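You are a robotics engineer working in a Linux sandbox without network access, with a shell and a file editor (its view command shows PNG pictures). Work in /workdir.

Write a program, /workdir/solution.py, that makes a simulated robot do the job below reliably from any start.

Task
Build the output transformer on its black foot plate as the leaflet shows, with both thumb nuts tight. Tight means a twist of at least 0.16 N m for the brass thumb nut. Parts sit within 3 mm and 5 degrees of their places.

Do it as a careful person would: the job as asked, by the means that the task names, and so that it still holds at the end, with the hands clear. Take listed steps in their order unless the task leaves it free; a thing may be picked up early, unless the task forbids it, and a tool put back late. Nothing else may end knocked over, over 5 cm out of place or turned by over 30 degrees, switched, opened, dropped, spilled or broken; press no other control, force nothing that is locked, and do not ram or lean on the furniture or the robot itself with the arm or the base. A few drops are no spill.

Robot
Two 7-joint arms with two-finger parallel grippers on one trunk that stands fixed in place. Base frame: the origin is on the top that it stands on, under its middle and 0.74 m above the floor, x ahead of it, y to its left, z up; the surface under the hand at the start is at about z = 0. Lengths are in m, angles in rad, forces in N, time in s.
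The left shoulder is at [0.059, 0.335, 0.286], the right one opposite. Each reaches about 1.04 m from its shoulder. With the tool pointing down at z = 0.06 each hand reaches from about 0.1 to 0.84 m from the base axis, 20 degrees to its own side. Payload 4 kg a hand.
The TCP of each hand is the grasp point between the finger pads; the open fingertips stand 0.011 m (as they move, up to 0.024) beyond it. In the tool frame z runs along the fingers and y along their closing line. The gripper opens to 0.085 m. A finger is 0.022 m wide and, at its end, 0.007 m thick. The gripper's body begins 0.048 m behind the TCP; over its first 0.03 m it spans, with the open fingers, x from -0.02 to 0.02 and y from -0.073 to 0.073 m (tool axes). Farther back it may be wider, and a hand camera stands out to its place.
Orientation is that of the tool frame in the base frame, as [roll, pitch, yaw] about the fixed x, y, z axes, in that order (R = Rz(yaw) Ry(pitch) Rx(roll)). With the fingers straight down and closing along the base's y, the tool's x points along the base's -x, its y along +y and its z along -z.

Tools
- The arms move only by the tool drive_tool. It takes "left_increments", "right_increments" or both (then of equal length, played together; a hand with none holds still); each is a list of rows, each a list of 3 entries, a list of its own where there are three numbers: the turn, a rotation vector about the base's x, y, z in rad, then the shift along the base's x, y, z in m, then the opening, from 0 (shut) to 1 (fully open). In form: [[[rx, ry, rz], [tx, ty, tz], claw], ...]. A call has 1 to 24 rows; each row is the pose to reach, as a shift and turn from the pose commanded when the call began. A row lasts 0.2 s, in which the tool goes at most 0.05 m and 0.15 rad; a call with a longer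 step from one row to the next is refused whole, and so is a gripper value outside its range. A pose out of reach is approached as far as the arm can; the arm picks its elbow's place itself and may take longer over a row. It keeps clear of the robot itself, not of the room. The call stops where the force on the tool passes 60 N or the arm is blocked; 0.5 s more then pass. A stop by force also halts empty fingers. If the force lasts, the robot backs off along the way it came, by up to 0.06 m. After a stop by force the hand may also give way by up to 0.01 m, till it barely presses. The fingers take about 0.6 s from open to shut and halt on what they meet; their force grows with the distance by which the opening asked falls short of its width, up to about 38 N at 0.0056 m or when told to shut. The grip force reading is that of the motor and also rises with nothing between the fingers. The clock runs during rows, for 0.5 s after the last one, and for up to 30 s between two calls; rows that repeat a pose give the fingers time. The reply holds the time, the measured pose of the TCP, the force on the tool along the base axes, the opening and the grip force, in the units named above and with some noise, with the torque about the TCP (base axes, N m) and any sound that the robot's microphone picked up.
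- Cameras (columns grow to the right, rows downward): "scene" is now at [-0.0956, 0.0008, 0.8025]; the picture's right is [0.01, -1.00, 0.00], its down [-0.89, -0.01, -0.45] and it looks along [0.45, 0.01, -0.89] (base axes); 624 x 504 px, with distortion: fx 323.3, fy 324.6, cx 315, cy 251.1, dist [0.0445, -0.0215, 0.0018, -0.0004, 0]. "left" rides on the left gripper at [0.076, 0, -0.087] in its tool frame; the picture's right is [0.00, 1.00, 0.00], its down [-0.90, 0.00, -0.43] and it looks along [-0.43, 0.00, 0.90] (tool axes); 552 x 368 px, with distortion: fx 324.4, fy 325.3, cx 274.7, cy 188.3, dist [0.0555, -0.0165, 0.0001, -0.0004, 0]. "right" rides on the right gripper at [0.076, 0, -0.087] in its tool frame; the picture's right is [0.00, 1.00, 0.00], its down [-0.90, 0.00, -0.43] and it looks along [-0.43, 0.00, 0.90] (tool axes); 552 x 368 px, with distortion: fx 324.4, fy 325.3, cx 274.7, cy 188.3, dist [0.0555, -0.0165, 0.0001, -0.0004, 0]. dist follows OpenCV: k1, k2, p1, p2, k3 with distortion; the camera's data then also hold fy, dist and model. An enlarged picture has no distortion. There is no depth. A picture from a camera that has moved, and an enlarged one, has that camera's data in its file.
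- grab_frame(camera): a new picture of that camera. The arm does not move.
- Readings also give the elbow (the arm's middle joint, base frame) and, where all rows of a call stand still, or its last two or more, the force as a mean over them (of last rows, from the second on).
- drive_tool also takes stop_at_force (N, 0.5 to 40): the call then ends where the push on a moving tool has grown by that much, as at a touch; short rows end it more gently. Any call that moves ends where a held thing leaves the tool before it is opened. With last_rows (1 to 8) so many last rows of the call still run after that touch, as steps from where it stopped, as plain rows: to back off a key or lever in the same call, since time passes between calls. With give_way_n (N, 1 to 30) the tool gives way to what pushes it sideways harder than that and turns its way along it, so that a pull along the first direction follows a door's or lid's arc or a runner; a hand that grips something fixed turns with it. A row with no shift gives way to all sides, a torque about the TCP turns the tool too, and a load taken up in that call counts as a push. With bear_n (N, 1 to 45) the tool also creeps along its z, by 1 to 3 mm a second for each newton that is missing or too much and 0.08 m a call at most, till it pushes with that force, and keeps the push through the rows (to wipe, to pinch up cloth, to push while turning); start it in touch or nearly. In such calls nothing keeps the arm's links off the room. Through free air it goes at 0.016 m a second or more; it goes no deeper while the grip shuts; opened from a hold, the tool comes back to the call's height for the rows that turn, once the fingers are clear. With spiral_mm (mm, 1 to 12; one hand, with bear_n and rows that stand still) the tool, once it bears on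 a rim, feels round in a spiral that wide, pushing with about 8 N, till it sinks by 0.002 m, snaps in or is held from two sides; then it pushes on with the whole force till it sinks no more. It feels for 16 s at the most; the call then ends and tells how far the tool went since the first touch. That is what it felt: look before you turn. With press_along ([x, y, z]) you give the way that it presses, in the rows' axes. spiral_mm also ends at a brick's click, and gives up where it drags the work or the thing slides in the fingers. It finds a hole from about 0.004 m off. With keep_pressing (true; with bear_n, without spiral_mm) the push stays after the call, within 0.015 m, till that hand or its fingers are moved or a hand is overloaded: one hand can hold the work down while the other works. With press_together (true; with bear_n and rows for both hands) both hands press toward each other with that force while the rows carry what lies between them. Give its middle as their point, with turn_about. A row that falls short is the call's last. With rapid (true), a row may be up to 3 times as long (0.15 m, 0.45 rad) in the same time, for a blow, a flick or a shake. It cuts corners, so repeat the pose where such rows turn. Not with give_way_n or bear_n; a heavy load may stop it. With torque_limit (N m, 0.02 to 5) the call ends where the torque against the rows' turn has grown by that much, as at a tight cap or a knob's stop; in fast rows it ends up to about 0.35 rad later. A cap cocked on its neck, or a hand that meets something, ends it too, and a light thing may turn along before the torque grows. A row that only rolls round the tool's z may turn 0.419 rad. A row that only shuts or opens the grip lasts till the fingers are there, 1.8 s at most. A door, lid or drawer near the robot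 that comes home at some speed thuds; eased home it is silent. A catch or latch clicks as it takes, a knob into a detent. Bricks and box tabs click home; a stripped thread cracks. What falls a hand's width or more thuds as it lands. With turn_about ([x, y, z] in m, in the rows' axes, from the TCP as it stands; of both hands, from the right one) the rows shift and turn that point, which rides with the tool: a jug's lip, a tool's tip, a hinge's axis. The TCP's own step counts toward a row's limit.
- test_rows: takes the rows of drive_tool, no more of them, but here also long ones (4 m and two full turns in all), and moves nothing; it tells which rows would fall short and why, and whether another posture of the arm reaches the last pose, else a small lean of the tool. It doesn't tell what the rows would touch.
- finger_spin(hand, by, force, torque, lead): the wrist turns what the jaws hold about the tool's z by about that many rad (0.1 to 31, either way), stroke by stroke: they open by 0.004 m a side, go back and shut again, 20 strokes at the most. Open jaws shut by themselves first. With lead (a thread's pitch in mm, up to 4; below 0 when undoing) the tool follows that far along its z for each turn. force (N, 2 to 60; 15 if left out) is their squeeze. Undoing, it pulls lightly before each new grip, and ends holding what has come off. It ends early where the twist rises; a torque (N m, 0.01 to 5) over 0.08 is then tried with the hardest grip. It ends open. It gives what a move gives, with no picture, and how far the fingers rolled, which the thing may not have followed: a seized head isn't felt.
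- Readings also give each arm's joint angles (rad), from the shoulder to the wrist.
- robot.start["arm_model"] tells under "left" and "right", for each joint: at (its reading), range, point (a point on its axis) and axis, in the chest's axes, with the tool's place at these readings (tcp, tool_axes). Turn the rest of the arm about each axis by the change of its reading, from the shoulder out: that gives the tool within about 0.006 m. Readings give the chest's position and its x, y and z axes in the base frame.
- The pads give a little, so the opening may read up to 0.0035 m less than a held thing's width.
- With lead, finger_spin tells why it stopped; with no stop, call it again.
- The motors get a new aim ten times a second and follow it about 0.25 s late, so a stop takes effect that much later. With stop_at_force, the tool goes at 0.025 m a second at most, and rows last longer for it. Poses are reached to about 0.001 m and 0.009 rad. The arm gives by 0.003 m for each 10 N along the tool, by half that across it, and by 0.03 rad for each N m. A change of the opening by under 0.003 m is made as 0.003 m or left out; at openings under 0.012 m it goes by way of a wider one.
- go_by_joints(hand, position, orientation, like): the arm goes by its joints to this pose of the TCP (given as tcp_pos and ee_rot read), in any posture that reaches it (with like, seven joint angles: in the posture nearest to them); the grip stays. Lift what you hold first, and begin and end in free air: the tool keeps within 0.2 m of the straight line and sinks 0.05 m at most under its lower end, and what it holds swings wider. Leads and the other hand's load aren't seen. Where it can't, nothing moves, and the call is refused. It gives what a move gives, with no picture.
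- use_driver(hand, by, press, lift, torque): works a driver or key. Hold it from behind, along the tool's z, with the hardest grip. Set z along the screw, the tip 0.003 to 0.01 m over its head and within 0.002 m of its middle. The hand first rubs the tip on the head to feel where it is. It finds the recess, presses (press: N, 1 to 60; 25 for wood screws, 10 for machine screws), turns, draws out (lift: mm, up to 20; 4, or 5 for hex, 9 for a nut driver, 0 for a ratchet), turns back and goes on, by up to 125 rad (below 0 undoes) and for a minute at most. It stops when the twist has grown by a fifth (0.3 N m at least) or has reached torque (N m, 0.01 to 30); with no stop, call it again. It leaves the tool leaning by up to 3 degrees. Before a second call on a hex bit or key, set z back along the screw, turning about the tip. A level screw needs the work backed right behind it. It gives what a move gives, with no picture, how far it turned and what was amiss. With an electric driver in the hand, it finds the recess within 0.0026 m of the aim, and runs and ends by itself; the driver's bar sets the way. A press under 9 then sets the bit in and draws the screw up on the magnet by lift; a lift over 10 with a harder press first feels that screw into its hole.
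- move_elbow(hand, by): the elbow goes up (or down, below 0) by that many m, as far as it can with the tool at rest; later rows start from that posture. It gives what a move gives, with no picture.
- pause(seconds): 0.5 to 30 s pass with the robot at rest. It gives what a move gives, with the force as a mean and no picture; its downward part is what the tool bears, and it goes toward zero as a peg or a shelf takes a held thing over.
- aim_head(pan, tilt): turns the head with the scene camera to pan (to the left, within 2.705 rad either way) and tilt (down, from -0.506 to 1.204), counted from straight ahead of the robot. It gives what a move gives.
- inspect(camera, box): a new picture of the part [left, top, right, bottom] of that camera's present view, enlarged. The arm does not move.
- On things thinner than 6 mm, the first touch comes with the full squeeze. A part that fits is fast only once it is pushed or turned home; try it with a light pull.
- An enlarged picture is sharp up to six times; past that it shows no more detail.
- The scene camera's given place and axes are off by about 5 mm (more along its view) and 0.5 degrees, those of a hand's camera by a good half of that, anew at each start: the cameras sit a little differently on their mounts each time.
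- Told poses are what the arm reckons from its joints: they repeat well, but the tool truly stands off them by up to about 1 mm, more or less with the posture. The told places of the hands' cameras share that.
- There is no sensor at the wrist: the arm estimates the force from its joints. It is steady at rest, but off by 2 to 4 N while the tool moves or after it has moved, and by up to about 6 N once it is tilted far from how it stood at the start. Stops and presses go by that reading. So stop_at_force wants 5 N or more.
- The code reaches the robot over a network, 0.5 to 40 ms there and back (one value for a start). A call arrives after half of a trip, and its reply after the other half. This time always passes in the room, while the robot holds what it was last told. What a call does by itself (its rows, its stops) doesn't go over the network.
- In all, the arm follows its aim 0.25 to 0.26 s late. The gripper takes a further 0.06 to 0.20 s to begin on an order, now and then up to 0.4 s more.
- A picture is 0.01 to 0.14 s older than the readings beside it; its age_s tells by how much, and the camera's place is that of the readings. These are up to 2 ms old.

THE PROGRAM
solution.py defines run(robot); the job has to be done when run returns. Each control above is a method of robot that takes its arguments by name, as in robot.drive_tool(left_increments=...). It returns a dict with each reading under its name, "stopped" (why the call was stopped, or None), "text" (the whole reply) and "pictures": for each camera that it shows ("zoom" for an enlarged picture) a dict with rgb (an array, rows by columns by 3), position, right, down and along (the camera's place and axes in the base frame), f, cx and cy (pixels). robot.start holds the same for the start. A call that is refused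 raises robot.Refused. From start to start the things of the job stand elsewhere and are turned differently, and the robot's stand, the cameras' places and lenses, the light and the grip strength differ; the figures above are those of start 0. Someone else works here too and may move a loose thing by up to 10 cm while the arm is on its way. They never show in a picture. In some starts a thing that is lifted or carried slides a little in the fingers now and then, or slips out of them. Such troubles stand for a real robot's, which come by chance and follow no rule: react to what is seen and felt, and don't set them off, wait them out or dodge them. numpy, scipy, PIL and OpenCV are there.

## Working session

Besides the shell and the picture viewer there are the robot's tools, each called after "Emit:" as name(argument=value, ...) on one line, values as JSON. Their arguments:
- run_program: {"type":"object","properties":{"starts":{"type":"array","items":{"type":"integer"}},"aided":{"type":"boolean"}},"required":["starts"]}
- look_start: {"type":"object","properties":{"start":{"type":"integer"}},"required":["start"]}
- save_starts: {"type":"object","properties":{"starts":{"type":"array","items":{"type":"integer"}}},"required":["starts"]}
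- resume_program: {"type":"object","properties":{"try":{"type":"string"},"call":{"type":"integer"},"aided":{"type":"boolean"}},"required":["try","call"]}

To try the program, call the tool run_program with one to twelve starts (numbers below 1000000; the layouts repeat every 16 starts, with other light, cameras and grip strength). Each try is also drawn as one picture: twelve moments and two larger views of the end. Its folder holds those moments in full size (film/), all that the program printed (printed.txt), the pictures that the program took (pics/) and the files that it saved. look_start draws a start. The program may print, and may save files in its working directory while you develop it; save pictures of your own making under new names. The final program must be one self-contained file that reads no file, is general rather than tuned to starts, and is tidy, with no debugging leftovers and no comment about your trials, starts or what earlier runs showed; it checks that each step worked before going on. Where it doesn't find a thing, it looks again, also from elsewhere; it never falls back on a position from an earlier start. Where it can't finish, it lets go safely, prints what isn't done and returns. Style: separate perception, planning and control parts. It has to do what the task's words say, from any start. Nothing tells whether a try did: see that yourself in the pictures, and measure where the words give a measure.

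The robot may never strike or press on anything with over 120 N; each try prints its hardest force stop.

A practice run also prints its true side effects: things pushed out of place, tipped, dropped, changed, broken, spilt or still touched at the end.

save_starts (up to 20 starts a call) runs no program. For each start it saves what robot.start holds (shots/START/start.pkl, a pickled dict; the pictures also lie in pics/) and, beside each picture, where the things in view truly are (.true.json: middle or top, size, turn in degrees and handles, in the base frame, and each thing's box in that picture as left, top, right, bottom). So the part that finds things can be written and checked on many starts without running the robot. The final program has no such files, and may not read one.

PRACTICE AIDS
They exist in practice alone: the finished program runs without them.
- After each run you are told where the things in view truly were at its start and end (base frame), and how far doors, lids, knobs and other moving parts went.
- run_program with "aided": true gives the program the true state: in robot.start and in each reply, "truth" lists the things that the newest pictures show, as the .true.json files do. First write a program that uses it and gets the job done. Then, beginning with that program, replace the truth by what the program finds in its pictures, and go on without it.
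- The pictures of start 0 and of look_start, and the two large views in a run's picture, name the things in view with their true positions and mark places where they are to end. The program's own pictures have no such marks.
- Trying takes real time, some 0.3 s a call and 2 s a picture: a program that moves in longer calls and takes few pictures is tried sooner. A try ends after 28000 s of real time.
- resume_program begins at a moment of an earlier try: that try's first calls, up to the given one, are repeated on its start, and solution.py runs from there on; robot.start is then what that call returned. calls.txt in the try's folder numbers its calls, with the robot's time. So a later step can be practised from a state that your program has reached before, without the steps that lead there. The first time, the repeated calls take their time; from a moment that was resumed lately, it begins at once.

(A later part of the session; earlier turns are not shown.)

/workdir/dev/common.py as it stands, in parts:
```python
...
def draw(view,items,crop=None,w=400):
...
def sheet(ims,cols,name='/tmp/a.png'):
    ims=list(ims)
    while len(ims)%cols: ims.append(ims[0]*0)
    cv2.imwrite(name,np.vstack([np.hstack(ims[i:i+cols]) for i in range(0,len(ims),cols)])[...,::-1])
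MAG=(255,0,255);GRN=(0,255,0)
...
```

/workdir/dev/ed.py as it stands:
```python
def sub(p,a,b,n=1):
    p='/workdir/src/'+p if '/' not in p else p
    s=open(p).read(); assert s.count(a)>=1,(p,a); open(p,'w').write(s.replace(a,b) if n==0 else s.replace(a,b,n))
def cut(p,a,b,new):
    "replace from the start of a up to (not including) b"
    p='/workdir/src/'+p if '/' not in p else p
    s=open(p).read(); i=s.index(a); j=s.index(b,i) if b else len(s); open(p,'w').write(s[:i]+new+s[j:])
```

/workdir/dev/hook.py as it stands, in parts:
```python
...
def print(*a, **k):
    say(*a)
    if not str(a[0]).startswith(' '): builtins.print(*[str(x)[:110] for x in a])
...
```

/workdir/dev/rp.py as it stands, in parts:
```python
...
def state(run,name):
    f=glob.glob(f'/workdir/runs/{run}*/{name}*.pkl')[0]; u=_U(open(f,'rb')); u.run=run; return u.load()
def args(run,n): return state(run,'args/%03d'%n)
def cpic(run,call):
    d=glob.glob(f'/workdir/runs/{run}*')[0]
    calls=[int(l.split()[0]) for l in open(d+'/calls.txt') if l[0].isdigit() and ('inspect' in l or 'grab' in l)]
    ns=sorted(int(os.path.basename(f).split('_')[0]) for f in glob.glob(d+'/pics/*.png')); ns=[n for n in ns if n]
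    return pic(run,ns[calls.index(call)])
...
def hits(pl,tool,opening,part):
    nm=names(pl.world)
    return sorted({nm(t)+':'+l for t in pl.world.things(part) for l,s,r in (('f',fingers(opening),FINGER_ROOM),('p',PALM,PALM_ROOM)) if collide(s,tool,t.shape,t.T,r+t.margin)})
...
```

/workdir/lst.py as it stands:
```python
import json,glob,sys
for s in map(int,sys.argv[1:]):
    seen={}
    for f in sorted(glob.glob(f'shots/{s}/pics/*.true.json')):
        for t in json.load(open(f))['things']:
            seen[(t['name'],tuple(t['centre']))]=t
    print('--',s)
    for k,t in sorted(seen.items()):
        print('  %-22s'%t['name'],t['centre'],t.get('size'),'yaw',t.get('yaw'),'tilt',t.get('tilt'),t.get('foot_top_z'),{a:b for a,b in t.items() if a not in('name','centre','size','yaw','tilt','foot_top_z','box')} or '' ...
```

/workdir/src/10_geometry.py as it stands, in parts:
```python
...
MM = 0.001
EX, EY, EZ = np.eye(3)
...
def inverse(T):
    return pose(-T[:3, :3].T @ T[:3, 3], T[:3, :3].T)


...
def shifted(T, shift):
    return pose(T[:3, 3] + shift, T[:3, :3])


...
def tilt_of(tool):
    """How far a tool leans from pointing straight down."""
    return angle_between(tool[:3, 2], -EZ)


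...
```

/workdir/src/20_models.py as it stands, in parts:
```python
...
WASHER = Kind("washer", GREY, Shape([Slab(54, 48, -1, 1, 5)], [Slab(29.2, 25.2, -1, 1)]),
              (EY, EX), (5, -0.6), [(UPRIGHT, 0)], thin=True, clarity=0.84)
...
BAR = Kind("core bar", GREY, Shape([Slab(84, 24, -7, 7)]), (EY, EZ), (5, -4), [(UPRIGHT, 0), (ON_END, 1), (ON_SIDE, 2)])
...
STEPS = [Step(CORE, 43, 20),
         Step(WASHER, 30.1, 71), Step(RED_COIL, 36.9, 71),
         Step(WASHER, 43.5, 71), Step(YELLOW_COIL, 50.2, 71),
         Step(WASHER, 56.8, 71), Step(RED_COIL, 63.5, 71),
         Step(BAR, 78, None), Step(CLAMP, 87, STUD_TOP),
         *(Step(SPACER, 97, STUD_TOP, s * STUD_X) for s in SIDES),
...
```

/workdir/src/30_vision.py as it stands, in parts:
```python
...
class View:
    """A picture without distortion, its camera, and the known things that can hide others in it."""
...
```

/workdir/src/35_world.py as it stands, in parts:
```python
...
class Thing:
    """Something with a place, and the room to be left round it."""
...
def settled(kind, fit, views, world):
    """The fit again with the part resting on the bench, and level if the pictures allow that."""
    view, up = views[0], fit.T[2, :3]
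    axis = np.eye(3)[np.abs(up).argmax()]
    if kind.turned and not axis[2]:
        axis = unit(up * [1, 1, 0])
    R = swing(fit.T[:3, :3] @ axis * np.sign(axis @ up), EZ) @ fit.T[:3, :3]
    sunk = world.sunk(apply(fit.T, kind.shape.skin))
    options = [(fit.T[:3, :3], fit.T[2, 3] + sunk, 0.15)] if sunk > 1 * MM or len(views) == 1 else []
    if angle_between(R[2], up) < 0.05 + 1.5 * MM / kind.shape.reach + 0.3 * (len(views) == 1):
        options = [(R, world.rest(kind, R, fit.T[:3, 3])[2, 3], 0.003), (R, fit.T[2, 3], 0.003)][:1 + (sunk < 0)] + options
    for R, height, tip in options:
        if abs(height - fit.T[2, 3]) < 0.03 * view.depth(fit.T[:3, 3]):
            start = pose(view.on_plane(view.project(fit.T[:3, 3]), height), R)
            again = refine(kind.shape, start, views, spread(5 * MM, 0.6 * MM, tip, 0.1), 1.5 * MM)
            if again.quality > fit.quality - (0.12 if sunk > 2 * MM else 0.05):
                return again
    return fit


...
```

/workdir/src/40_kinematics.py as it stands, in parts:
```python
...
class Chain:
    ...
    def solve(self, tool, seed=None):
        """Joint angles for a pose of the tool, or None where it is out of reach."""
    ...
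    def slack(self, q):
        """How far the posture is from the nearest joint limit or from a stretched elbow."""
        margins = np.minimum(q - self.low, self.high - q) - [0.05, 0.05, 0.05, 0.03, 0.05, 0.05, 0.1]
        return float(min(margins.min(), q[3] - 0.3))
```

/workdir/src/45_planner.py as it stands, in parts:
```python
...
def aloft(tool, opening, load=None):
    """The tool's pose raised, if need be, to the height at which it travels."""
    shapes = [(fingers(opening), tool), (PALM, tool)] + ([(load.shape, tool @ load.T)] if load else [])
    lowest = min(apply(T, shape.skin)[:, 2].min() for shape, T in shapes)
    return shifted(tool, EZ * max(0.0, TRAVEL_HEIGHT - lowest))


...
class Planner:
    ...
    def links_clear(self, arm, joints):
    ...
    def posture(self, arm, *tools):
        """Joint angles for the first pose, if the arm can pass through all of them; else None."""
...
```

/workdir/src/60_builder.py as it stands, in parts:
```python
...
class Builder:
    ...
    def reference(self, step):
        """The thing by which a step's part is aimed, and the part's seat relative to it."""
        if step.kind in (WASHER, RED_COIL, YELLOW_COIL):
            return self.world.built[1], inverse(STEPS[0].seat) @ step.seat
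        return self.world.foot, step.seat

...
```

```bash
cd /workdir && cat > /tmp/e.py <<'E'
exec(open('/workdir/dev/ed.py').read())
sub('35_world.py','''            if again.quality > fit.quality - (0.12 if sunk > 2 * MM else 0.05):
                return again''','''            if again.quality > fit.quality - (0.12 if sunk > 2 * MM else 0.05):
                again.T[2, 3] = height if tip < 0.01 else again.T[2, 3]
                return again''')
E
python /tmp/e.py; grep -v "pick_out" runs/020_start8/log.txt | sed -n 22,110p | cut -c1-190; ls runs/020_start8/*.pkl
```

```text
  57.7    locate #21 q0.82 at [254.68 197.86   3.71] moved [ 5.15  1.9   4.02  5.48 -6.27 -0.89] 0.3s
  62.8    locate #22 q0.68 at [250.04 199.91   1.02] moved [ 0.51  3.95  1.34  6.85 -1.36 -2.87] 0.3s
  67.1    locate #23 q0.83 at [245.23 195.42   3.59] moved [-4.3  -0.54  3.9   4.53  6.12 -2.65] 0.3s
  71.0    locate #24 q0.81 at [247.59 189.06   2.45] moved [-1.95 -6.9   2.76 -8.4  -0.88 -4.01] 0.3s
  71.0    refine #25 q0.78 at [250.89 194.    -0.25] moved [-0.12 -0.04 -0.29 -0.95  0.45  0.04] 0.1s
  71.0    refine #26 q0.82 at [250.98 194.05   0.32] moved [-0.03  0.01  0.27  0.95 -0.8   0.31] 0.1s
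  71.0    refine #27 q0.68 at [251.08 193.86  -0.79] moved [ 0.07 -0.19 -0.84  1.26 -2.63  0.93] 0.1s
  71.0    refine #28 q0.83 at [250.63 194.27   0.64] moved [-0.38  0.23  0.59  4.14 -0.06 -0.44] 0.1s
  71.0    refine #29 q0.81 at [251.31 193.97   0.27] moved [ 0.3  -0.07  0.22 -2.19 -3.35 -0.76] 0.1s
  76.4    refine #30 q0.77 at [315.56 189.59   0.59] moved [ 4.55 -4.54  0.47 -2.56 -6.5  -2.96] 0.0s
  76.4    locate #31 q0.88 at [429.79 797.24  12.94] moved [ -40.18 -147.1    -0.36  -27.84   -1.37  -32.45] 0.1s
  76.4    locate #32 q0.98 at [428.56 786.88  14.34] moved [-41.62  -7.46   1.03  -8.68  -9.97  -9.49] 0.1s
  76.4    locate #33 q0.61 at [429.4  584.35  13.42] moved [-40.97 -59.99   0.1   -5.11   2.3   -5.49] 0.1s
  76.4    locate #34 q0.61 at [429.18 584.23  13.54] moved [-41.4   89.89   0.21  -5.06   1.78  -6.4 ] 0.1s
  76.4    locate #35 q0.63 at [482.78 394.61  18.08] moved [12.   50.27  4.75 16.53 -8.07 18.79] 0.1s
  76.4    locate #36 q0.99 at [483.91 187.98  15.59] moved [ 12.92  -6.36   2.24  -9.35   7.99 -28.74] 0.1s
  76.4    locate #37 q0.52 at [482.18 148.06  16.56] moved [ 10.99 103.72   3.2   -0.15   4.69 -18.27] 0.1s
  76.4    refine #38 q0.73 at [310.95 192.9   -0.9 ] moved [-0.05 -1.23 -1.03  0.02 -0.53 -1.27] 0.4s
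  76.4    forgot []
 140.8 STEP 0 core 62
 140.8    plan core 1 ('left', 'cost 1.41', 'tilt 15', 'yaw 31', 'open 36', array([-0.  ,  0.  , 20.12])) 0.1s
 162.6    follow #42 q0.96 m1.07 at [218.28 433.59  36.78] moved [-0.46 -0.29 -0.02 -0.32 -0.71  0.69] 0.3s
 162.6    plan core 1 ('left', 'cost 1.21', 'tilt 15', 'yaw 31', 'open 36', array([ 0.  , -0.  , 20.12])) 0.1s
 164.1    follow #43 q0.98 m1.09 at [218.35 433.71  36.69] moved [ 0.07  0.12 -0.09 -1.03  0.1  -0.01] 0.2s
 164.1    follow #44 q0.97 m1.08 at [218.31 433.65  36.71] moved [-0.04 -0.06  0.02  0.49  0.09 -0.09] 0.4s
 167.9      [70] drive_tool l {'stop_at_force': 9} [223.2 436.4  56.2] F [-0.3, -0.6, -0.6] w 0.0364 q3 -0.01 
 171.4    find_in_hand #45 q0.96 at [-0.34 -0.77 20.92] moved [ 0.   -0.77  0.44  0.98  1.77  4.39] 0.1s
 181.6    find_known #46 q0.58 at [249.68 193.75   0.98] moved [-1.33 -0.3   0.94  0.78  0.06  0.8 ] 0.6s
 181.6    find_in_hand #48 q0.98 at [-0.63  0.77 20.39] moved [-0.29  1.54 -0.53  3.34 -1.15 -1.24] 0.0s
 185.1    find_in_hand #49 q0.92 at [-0.66  0.32 20.34] moved [-0.03 -0.45 -0.05 -2.1  -0.37 -0.98] 0.0s
 185.8    aim error [ 0.62  0.12  0.46  1.85  5.27 -7.12]
 185.8    find_in_hand #50 q0.89 at [-0.79  0.34 20.72] moved [-0.13  0.02  0.37 -0.92  0.08 -0.47] 0.1s
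 186.6    aim error [-0.44 -0.34 -0.12 -5.08  0.84  0.45]
 186.6    find_in_hand #51 q0.89 at [-0.75  0.51 20.74] moved [-0.03  0.18  0.21  1.26  0.25  0.49] 0.0s
 187.4    aim error [-0.24  0.11 -0.54 -1.01 -6.51  2.62]
 189.1      [91] drive_tool l {'stop_at_force': 7} [249.8 188.6  63.1] F [-0.5, 0.4, -7.2] w 0.024 q3 0.09 
 196.7    refine #52 q0.88 at [249.36 194.76  42.79] moved [-0.26  1.04 -1.19  1.1   0.3   0.12] 0.1s
 196.7    seated core 0.88 [-0.26  1.04 -1.19  1.1   0.3   0.12]
 196.7 STEP 1 washer 99
 196.7    plan washer 1 ('right', 'cost 0.36', 'tilt 0', 'yaw 90', 'open 60', array([ 4. ,  0. , 16.3])) 1.3s
 206.6    follow #54 q0.92 m1.09 at [225.68 -68.02  24.37] moved [0.24 0.26 0.08 0.62 0.26 3.53] 0.1s
 206.6    plan washer 1 ('right', 'cost 0.27', 'tilt 0', 'yaw 90', 'open 60', array([ 4. , -0. , 16.3])) 1.1s
 209.1    follow #55 q0.90 m1.07 at [225.38 -68.23  24.79] moved [-0.3  -0.21  0.42  0.51 -0.25 -0.19] 0.2s
 209.1    follow #56 q0.90 m1.07 at [225.51 -68.1   24.71] moved [ 0.13  0.14 -0.08  0.45  0.23  0.15] 0.3s
 212.3      [107] drive_tool r {'stop_at_force': 9} [226.3 -71.1  41. ] F [0.4, -2.1, 1.0] w 0.06 q3 -0.01 
 216.7    find_in_hand #57 q0.77 at [ 3.14  0.01 15.87] moved [  0.3    0.01  -0.73 -33.54  -3.39  -9.2 ] 0.0s
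 220.3      [113] drive_tool r {'stop_at_force': 7} [290.9  26.9  40.5] F [0.4, -1.9, -0.2] w 0.048 q3 -0.02 
 221.9      [114] drive_tool r {'stop_at_force': 7} [290.6  27.3  32. ] F [0.2, -1.5, 0.1] w 0.048 q3 -0.02 
 225.7 STEP 1 washer 117
 225.7    plan washer 1 ('right', 'cost 1.04', 'tilt 0', 'yaw 90', 'open 60', array([ 4. ,  0. , 21.9])) 2.1s
 230.0    follow #58 q0.90 m1.08 at [290.24  30.13  10.36] moved [ 0.24  0.13  0.36 -0.36  0.11 -9.9 ] 0.1s
 230.0    plan washer 1 ('right', 'cost 1.04', 'tilt 0', 'yaw 89', 'open 60', array([ 4. , -0. , 21.9])) 2.8s
 234.2    follow #59 q0.89 m1.06 at [290.04  30.21  10.68] moved [-0.2   0.07  0.32  0.56  0.06 -0.62] 0.1s
 234.2    follow #60 q0.89 m1.06 at [290.12  30.19  10.63] moved [ 0.08 -0.01 -0.05 -0.08  0.37  0.32] 0.2s
 237.2      [124] drive_tool r {'stop_at_force': 9} [289.3  26.3  32.7] F [0.2, -1.2, -0.5] w 0.0604 q3 -0.03 
 239.8      [126] drive_tool r {'stop_at_force': 7} [290.4  26.3  29.3] F [0.1, -2.8, 5.0] w 0.0524 q3 -0.03 
 244.0    find_in_hand #61 q0.78 at [ 3.41  0.33 19.65] moved [ 0.06  0.33  0.07  3.38  3.91 -0.8 ] 0.0s
 247.1    find_known #62 q0.57 at [250.39 192.7   43.12] moved [ 1.03 -2.06  0.33 -1.78  2.05 -0.77] 0.5s
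 247.1    find_in_hand #64 q0.81 at [ 3.44  0.93 19.98] moved [ 0.03  0.61  0.33  3.62 -1.95 -0.07] 0.1s
 249.5    find_in_hand #65 q0.73 at [ 3.38  0.78 19.92] moved [-0.07 -0.15 -0.06 -2.97  1.39 -0.61] 0.1s
 250.3    aim error [-0.4   0.18  0.63 -3.41  1.63 -4.77]
 250.3    find_in_hand #66 q0.74 at [ 3.69  0.31 19.66] moved [ 0.31 -0.47 -0.26 -2.22  0.78  1.37] 0.1s
 251.0    aim error [-0.19  0.03  0.5  -3.79  2.76  4.91]
 251.0    find_in_hand #67 q0.77 at [ 3.4   0.44 19.68] moved [-0.14 -0.1  -0.11  0.29  0.38 -0.92] 0.1s
 251.8    aim error [ 0.52 -0.29 -0.62 -1.93 -6.53  4.61]
 253.5      [144] drive_tool r {'stop_at_force': 7} [250.  189.   86.1] F [0.5, -1.5, -0.4] w 0.048 q3 -0.04 
 256.0      [145] drive_tool r {'stop_at_force': 7} [249.8 188.9  50.2] F [0.5, -0.9, 2.2] w 0.048 q3 -0.04 
 263.1    refine #68 q0.56 at [251.21 191.03  29.51] moved [  0.83  -1.67  -0.72  71.5  -22.11   5.48] 0.1s
 263.1    seated washer 0.56 [  0.83  -1.67  -0.72  71.5  -22.11   5.48]
 263.1    find_near_seat #70 None
 263.1 !! SETBACK the washer doesn't sit right
 263.1 Setback: the washer doesn't sit right
 264.6 STEP 1 washer 154
 264.6    plan washer 1 ('right', 'cost 0.79', 'tilt 12', 'yaw -89', 'open 60', array([ 0. ,  0. , 16.3])) 2.0s
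 276.2    follow #72 q0.85 m0.70 at [250.93 192.    31.22] moved [ -0.28   0.97   1.72 -71.88  20.93   1.33] 1.5s
 276.2    plan washer 1 ('right', 'cost 0.57', 'tilt 12', 'yaw -89', 'open 60', array([ 0. ,  0. , 16.3])) 2.0s
 281.4    follow #73 q0.76 m0.74 at [249.1  187.02  42.96] moved [  -2.11   -4.01   13.45 -159.06  -97.64  -14.12] 1.1s
 281.4    plan washer 1 ('right', 'cost 0.79', 'tilt 7', 'yaw 90', 'open 60', array([-0. ,  0. , 16.3])) 0.9s
 294.3    follow #74 None
 294.3 !! SETBACK the washer isn't where it was seen
 294.3 Setback: the washer isn't where it was seen
 297.1 STEP 1 washer 165
 297.1    plan washer 1 ('right', 'cost 0.29', 'tilt 0', 'yaw 90', 'open 60', array([ 4. ,  0. , 16.3])) 1.4s
 301.6    follow #75 q0.90 m1.08 at [310.44 -68.02  24.47] moved [-0.48  0.41  0.07  0.47  0.55  1.49] 0.1s
 301.6    plan washer 1 ('right', 'cost 0.26', 'tilt 0', 'yaw 90', 'open 60', array([ 4. ,  0. , 16.3])) 1.1s
 304.4    follow #76 q0.88 m1.05 at [310.37 -68.07  24.39] moved [-0.08 -0.05 -0.08  1.47 -0.66 -0.55] 0.1s
 304.4    follow #77 q0.90 m1.07 at [310.4  -68.04  24.46] moved [ 0.03  0.03  0.08 -0.06  0.21  0.21] 0.1s
 307.4      [172] drive_tool r {'stop_at_force': 9} [310.8 -71.8  40.5] F [-0.3, -2.0, -1.2] w 0.0604 q3 -0.00 
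 311.9    find_in_hand #78 q0.82 at [ 3.95  0.51 15.1 ] moved [ -0.04   0.51  -0.62 -18.     2.17   6.31] 0.0s
runs/020_start8/state_0_62.pkl
runs/020_start8/state_1_117.pkl
runs/020_start8/state_1_154.pkl
runs/020_start8/state_1_165.pkl
runs/020_start8/state_1_181.pkl
runs/020_start8/state_1_198.pkl
runs/020_start8/state_1_203.pkl
runs/020_start8/state_1_209.pkl
runs/020_start8/state_1_224.pkl
runs/020_start8/state_1_251.pkl
runs/020_start8/state_1_256.pkl
runs/020_start8/state_1_261.pkl
runs/020_start8/state_1_99.pkl
```

```bash
cd /workdir && cat > /tmp/t.py <<'E'
exec(open('/workdir/dev/rp.py').read())
b=state('020_start8','state_1_99'); w=b.world; pl=b.planner
for a in b.pilot.arms: a.offset=np.zeros(3)
name,a,k,r=args('020_start8',57)
print(name,r.T)
part=min([p for p in w.loose if p.kind is WASHER],key=lambda p:p.T[0,3]); w.loose.remove(part)
ref,seat=b.reference(STEPS[1]); goal=ref.T@seat; print(goal)
arm=b.pilot.arms[1]
for hold in (a[1],r.T):
  for S in WASHER.symmetries:
    tool=goal@S@inverse(hold)
    if tilt_of(tool)>.3: continue
    high=aloft(tool,.048,Thing(part.shape,hold))
    q=pl.posture(arm,high,tool)
    print(tilt_of(tool),q,None if q is None else arm.chain.slack(q),hits(pl,tool,.048,part),hits(pl,tool,.054,part),[hits(pl,shifted(tool,EZ*z),.054,part) for z in np.arange(0,.1,.015)])
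    q=arm.chain.solve(high); print('   ',q, q is not None and pl.links_clear(arm,q))
E
python /tmp/t.py
```

```text
find_in_hand [[-1.    0.01  0.01  0.  ]
 [ 0.01  1.   -0.03  0.  ]
 [-0.01 -0.03 -1.    0.02]
 [ 0.    0.    0.    1.  ]]
[[ 0.    1.   -0.    0.25]
 [-1.    0.   -0.    0.19]
 [-0.    0.    1.    0.03]
 [ 0.    0.    0.    1.  ]]
0.004790023677410974 [ 1.22  0.7   0.    1.32 -0.    1.12  0.35] 0.8718802133887775 ['core bar:p'] ['core bar:p'] [['core bar:p'], ['core bar:p'], ['core bar:p'], [], [], [], []]
    [ 1.22  0.7   0.    1.32 -0.    1.12  0.35] True
0.002057013137217381 [ 1.22  0.71  0.    1.29  0.    1.14 -2.8 ] 0.1590547730048298 ['core bar:f', 'core bar:p'] ['core bar:f', 'core bar:p'] [['core bar:f', 'core bar:p'], ['core bar:f', 'core bar:p'], ['core bar:f', 'core bar:p'], ['core bar:f', 'core bar:p'], ['core bar:f'], [], []]
    [ 1.22  0.71  0.    1.29  0.    1.14 -2.8 ] True
0.03423172949562323 [ 1.2   0.7   0.    1.31 -0.04  1.14  0.38] 0.8552790428851977 ['core bar:p'] ['core bar:p'] [['core bar:p'], ['core bar:p'], ['core bar:p'], [], [], [], []]
    [ 1.2   0.7   0.    1.31 -0.04  1.14  0.38] True
0.03556265328170035 [ 1.24  0.71  0.    1.3   0.04  1.13 -2.84] 0.11530477329623387 ['core bar:f', 'core bar:p'] ['core bar:f', 'core bar:p'] [['core bar:f', 'core bar:p'], ['core bar:f', 'core bar:p'], ['core bar:f', 'core bar:p'], ['core bar:f', 'core bar:p'], ['core bar:f'], ['core bar:f'], []]
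    [ 1.24  0.71  0.    1.3   0.04  1.13 -2.84] True
```

```bash
cd /workdir && cat > /tmp/t.py <<'E'
exec(open('/workdir/dev/rp.py').read())
b=state('020_start8','state_1_99'); w=b.world; pl=b.planner
for p in w.loose: print(p.kind.name,p.T[:3,3]*1e3,p.T[2,:3])
E
python /tmp/t.py; python lst.py 8 | cut -c1-150; grep pick_out runs/020_start8/log.txt | head -20 | cut -c1-400
```

```text
red coil [344.47 547.07   5.51] [-0. -0.  1.]
terminal board [385.84 104.15  25.85] [-0.  0.  1.]
thumb nut [219.14  82.41  16.21] [0. 0. 1.]
thumb nut [342.96 268.88  16.13] [0. 0. 1.]
washer [396.27 -68.58  24.72] [0. 0. 1.]
washer [310.92 -68.43  24.4 ] [0. 0. 1.]
washer [225.44 -68.28  24.29] [0. 0. 1.]
spacer [ 380.33 -128.78    7.83] [0.07 0.99 0.12]
clamp [385.89 284.66  25.66] [-0.  0.  1.]
spacer [459.11 162.45   7.98] [ 0. -0.  1.]
yellow coil [460.72 477.47  12.19] [-0.02  0.27  0.96]
red coil [174.01 521.1    5.5 ] [0. 0. 1.]
core bar [199.71 229.86  92.71] [-1.    0.    0.01]
-- 8
  brass thumb nut        [0.219, 0.083, 0.016] [0.024, 0.024, 0.014] yaw -122.0 tilt 0 [0.009, 0.023] 
  brass thumb nut        [0.342, 0.269, 0.016] [0.024, 0.024, 0.014] yaw 79.0 tilt 0 [0.009, 0.023] 
  brown terminal board   [0.385, 0.105, 0.028] [0.14, 0.036, 0.01] yaw -90.0 tilt 0 [0.023, 0.033] 
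  ceramic spacer         [0.38, -0.126, 0.007] [0.014, 0.014, 0.016] yaw -180.0 tilt 90 [-0.003, 0.016] 
  ceramic spacer         [0.457, 0.163, 0.008] [0.014, 0.014, 0.016] yaw -84.0 tilt 0 [0.0, 0.016] 
  core bar               [0.463, 0.329, 0.011] [0.084, 0.024, 0.014] yaw -90.0 tilt 23 [0.0, 0.022] 
  insulating washer      [0.225, -0.067, 0.024] [0.054, 0.048, 0.002] yaw -90.0 tilt 0 [0.023, 0.025] 
  insulating washer      [0.31, -0.067, 0.024] [0.054, 0.048, 0.002] yaw -90.0 tilt 0 [0.023, 0.025] 
  insulating washer      [0.395, -0.067, 0.024] [0.054, 0.048, 0.002] yaw -90.0 tilt 0 [0.023, 0.025] 
  power supply leaflet   [0.528, 0.795, 0.133] [0.42, 0.193, 0.265] yaw -90.0 tilt 0 [0.0, 0.265] 
  red coil               [0.343, 0.547, 0.006] [0.054, 0.048, 0.011] yaw 64.0 tilt 0 [0.0, 0.011] 
  small plywood block    [0.2, 0.61, 0.009] [0.07, 0.07, 0.018] yaw -90.0 tilt 0 [0.0, 0.018] 
  steel clamp            [0.385, 0.285, 0.022] [0.14, 0.034, 0.01] yaw -90.0 tilt 0 [0.017, 0.027] 
  steel thumb nut        [0.195, 0.733, 0.119] [0.024, 0.024, 0.014] yaw -90.0 tilt 0 [0.112, 0.126] 
  three-legged core      [0.219, 0.433, 0.037] [0.084, 0.024, 0.056] yaw -149.0 tilt 0 [0.009, 0.065] 
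  yellow coil            [0.459, 0.477, 0.012] [0.054, 0.048, 0.011] yaw -92.0 tilt 16 [0.0, 0.024] 
  76.4    pick_out (0, 0.88) 9 76.8s [('red coil', [344.0, 547.0, 6.0], 0), ('terminal board', [386.0, 104.0, 26.0], 0), ('thumb nut', [219.0, 82.0, 16.0], 0), ('thumb nut', [343.0, 269.0, 16.0], 0), ('washer', [396.0, -69.0, 25.0], 0), ('washer', [311.0, -68.0, 24.0], 0), ('washer', [225.0, -68.0, 24.0], 0), ('spacer', [380.0, -129.0, 8.0], 83), ('clamp', [386.0, 285.0, 26.0], 0), ('spacer', [459
  76.4    pick_out (1, 0.82) 9 59.4s [('yellow coil', [461.0, 477.0, 12.0], 16)] missing ['core', 'red coil', 'core bar']
 110.2    pick_out (0, 0.88) 4 3.9s [('red coil', [174.0, 521.0, 5.0], 0), ('core', [219.0, 434.0, 37.0], 0)] missing ['core bar']
 110.2    pick_out (1, 0.82) 4 8.7s [] missing ['core bar']
 124.9    pick_out (0, 0.88) 4 2.5s [] missing ['core bar']
 124.9    pick_out (1, 0.82) 4 5.9s [] missing ['core bar']
 140.8    pick_out (0, 0.88) 4 3.2s [] missing ['core bar']
 140.8    pick_out (1, 0.82) 4 8.7s [('core bar', [200.0, 230.0, 93.0], 89)] missing []
```

```bash
cd /workdir && cat > /tmp/t.py <<'E'
exec(open('/workdir/dev/rp.py').read())
b=state('020_start8','state_1_99'); w=b.world; pl=b.planner
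bar=[p for p in w.loose if p.kind is BAR][0]
print(os.popen('sed -n 55,66p /workdir/runs/020_start8/calls.txt|cut -c1-100').read())
ims=[]
for c in (59,60,61,62):
    p=cpic('020_start8',c)
    arm=min(b.pilot.arms,key=lambda a:0) 
    v=View(p,b.pilot.arms[1].correction); ims.append(draw(v,[(bar.shape,bar.T,MAG)],w=600))
sheet(ims,2)
E
python /tmp/t.py
```

```text
55 124.9 s inspect
56 136.7 s go_by_joints
57 140.1 s go_by_joints
58 140.8 s drive_tool
59 140.8 s inspect
60 140.8 s inspect
61 140.8 s inspect
62 140.8 s inspect
63 157.3 s go_by_joints
64 161.9 s go_by_joints
65 162.6 s drive_tool
66 162.6 s inspect
```

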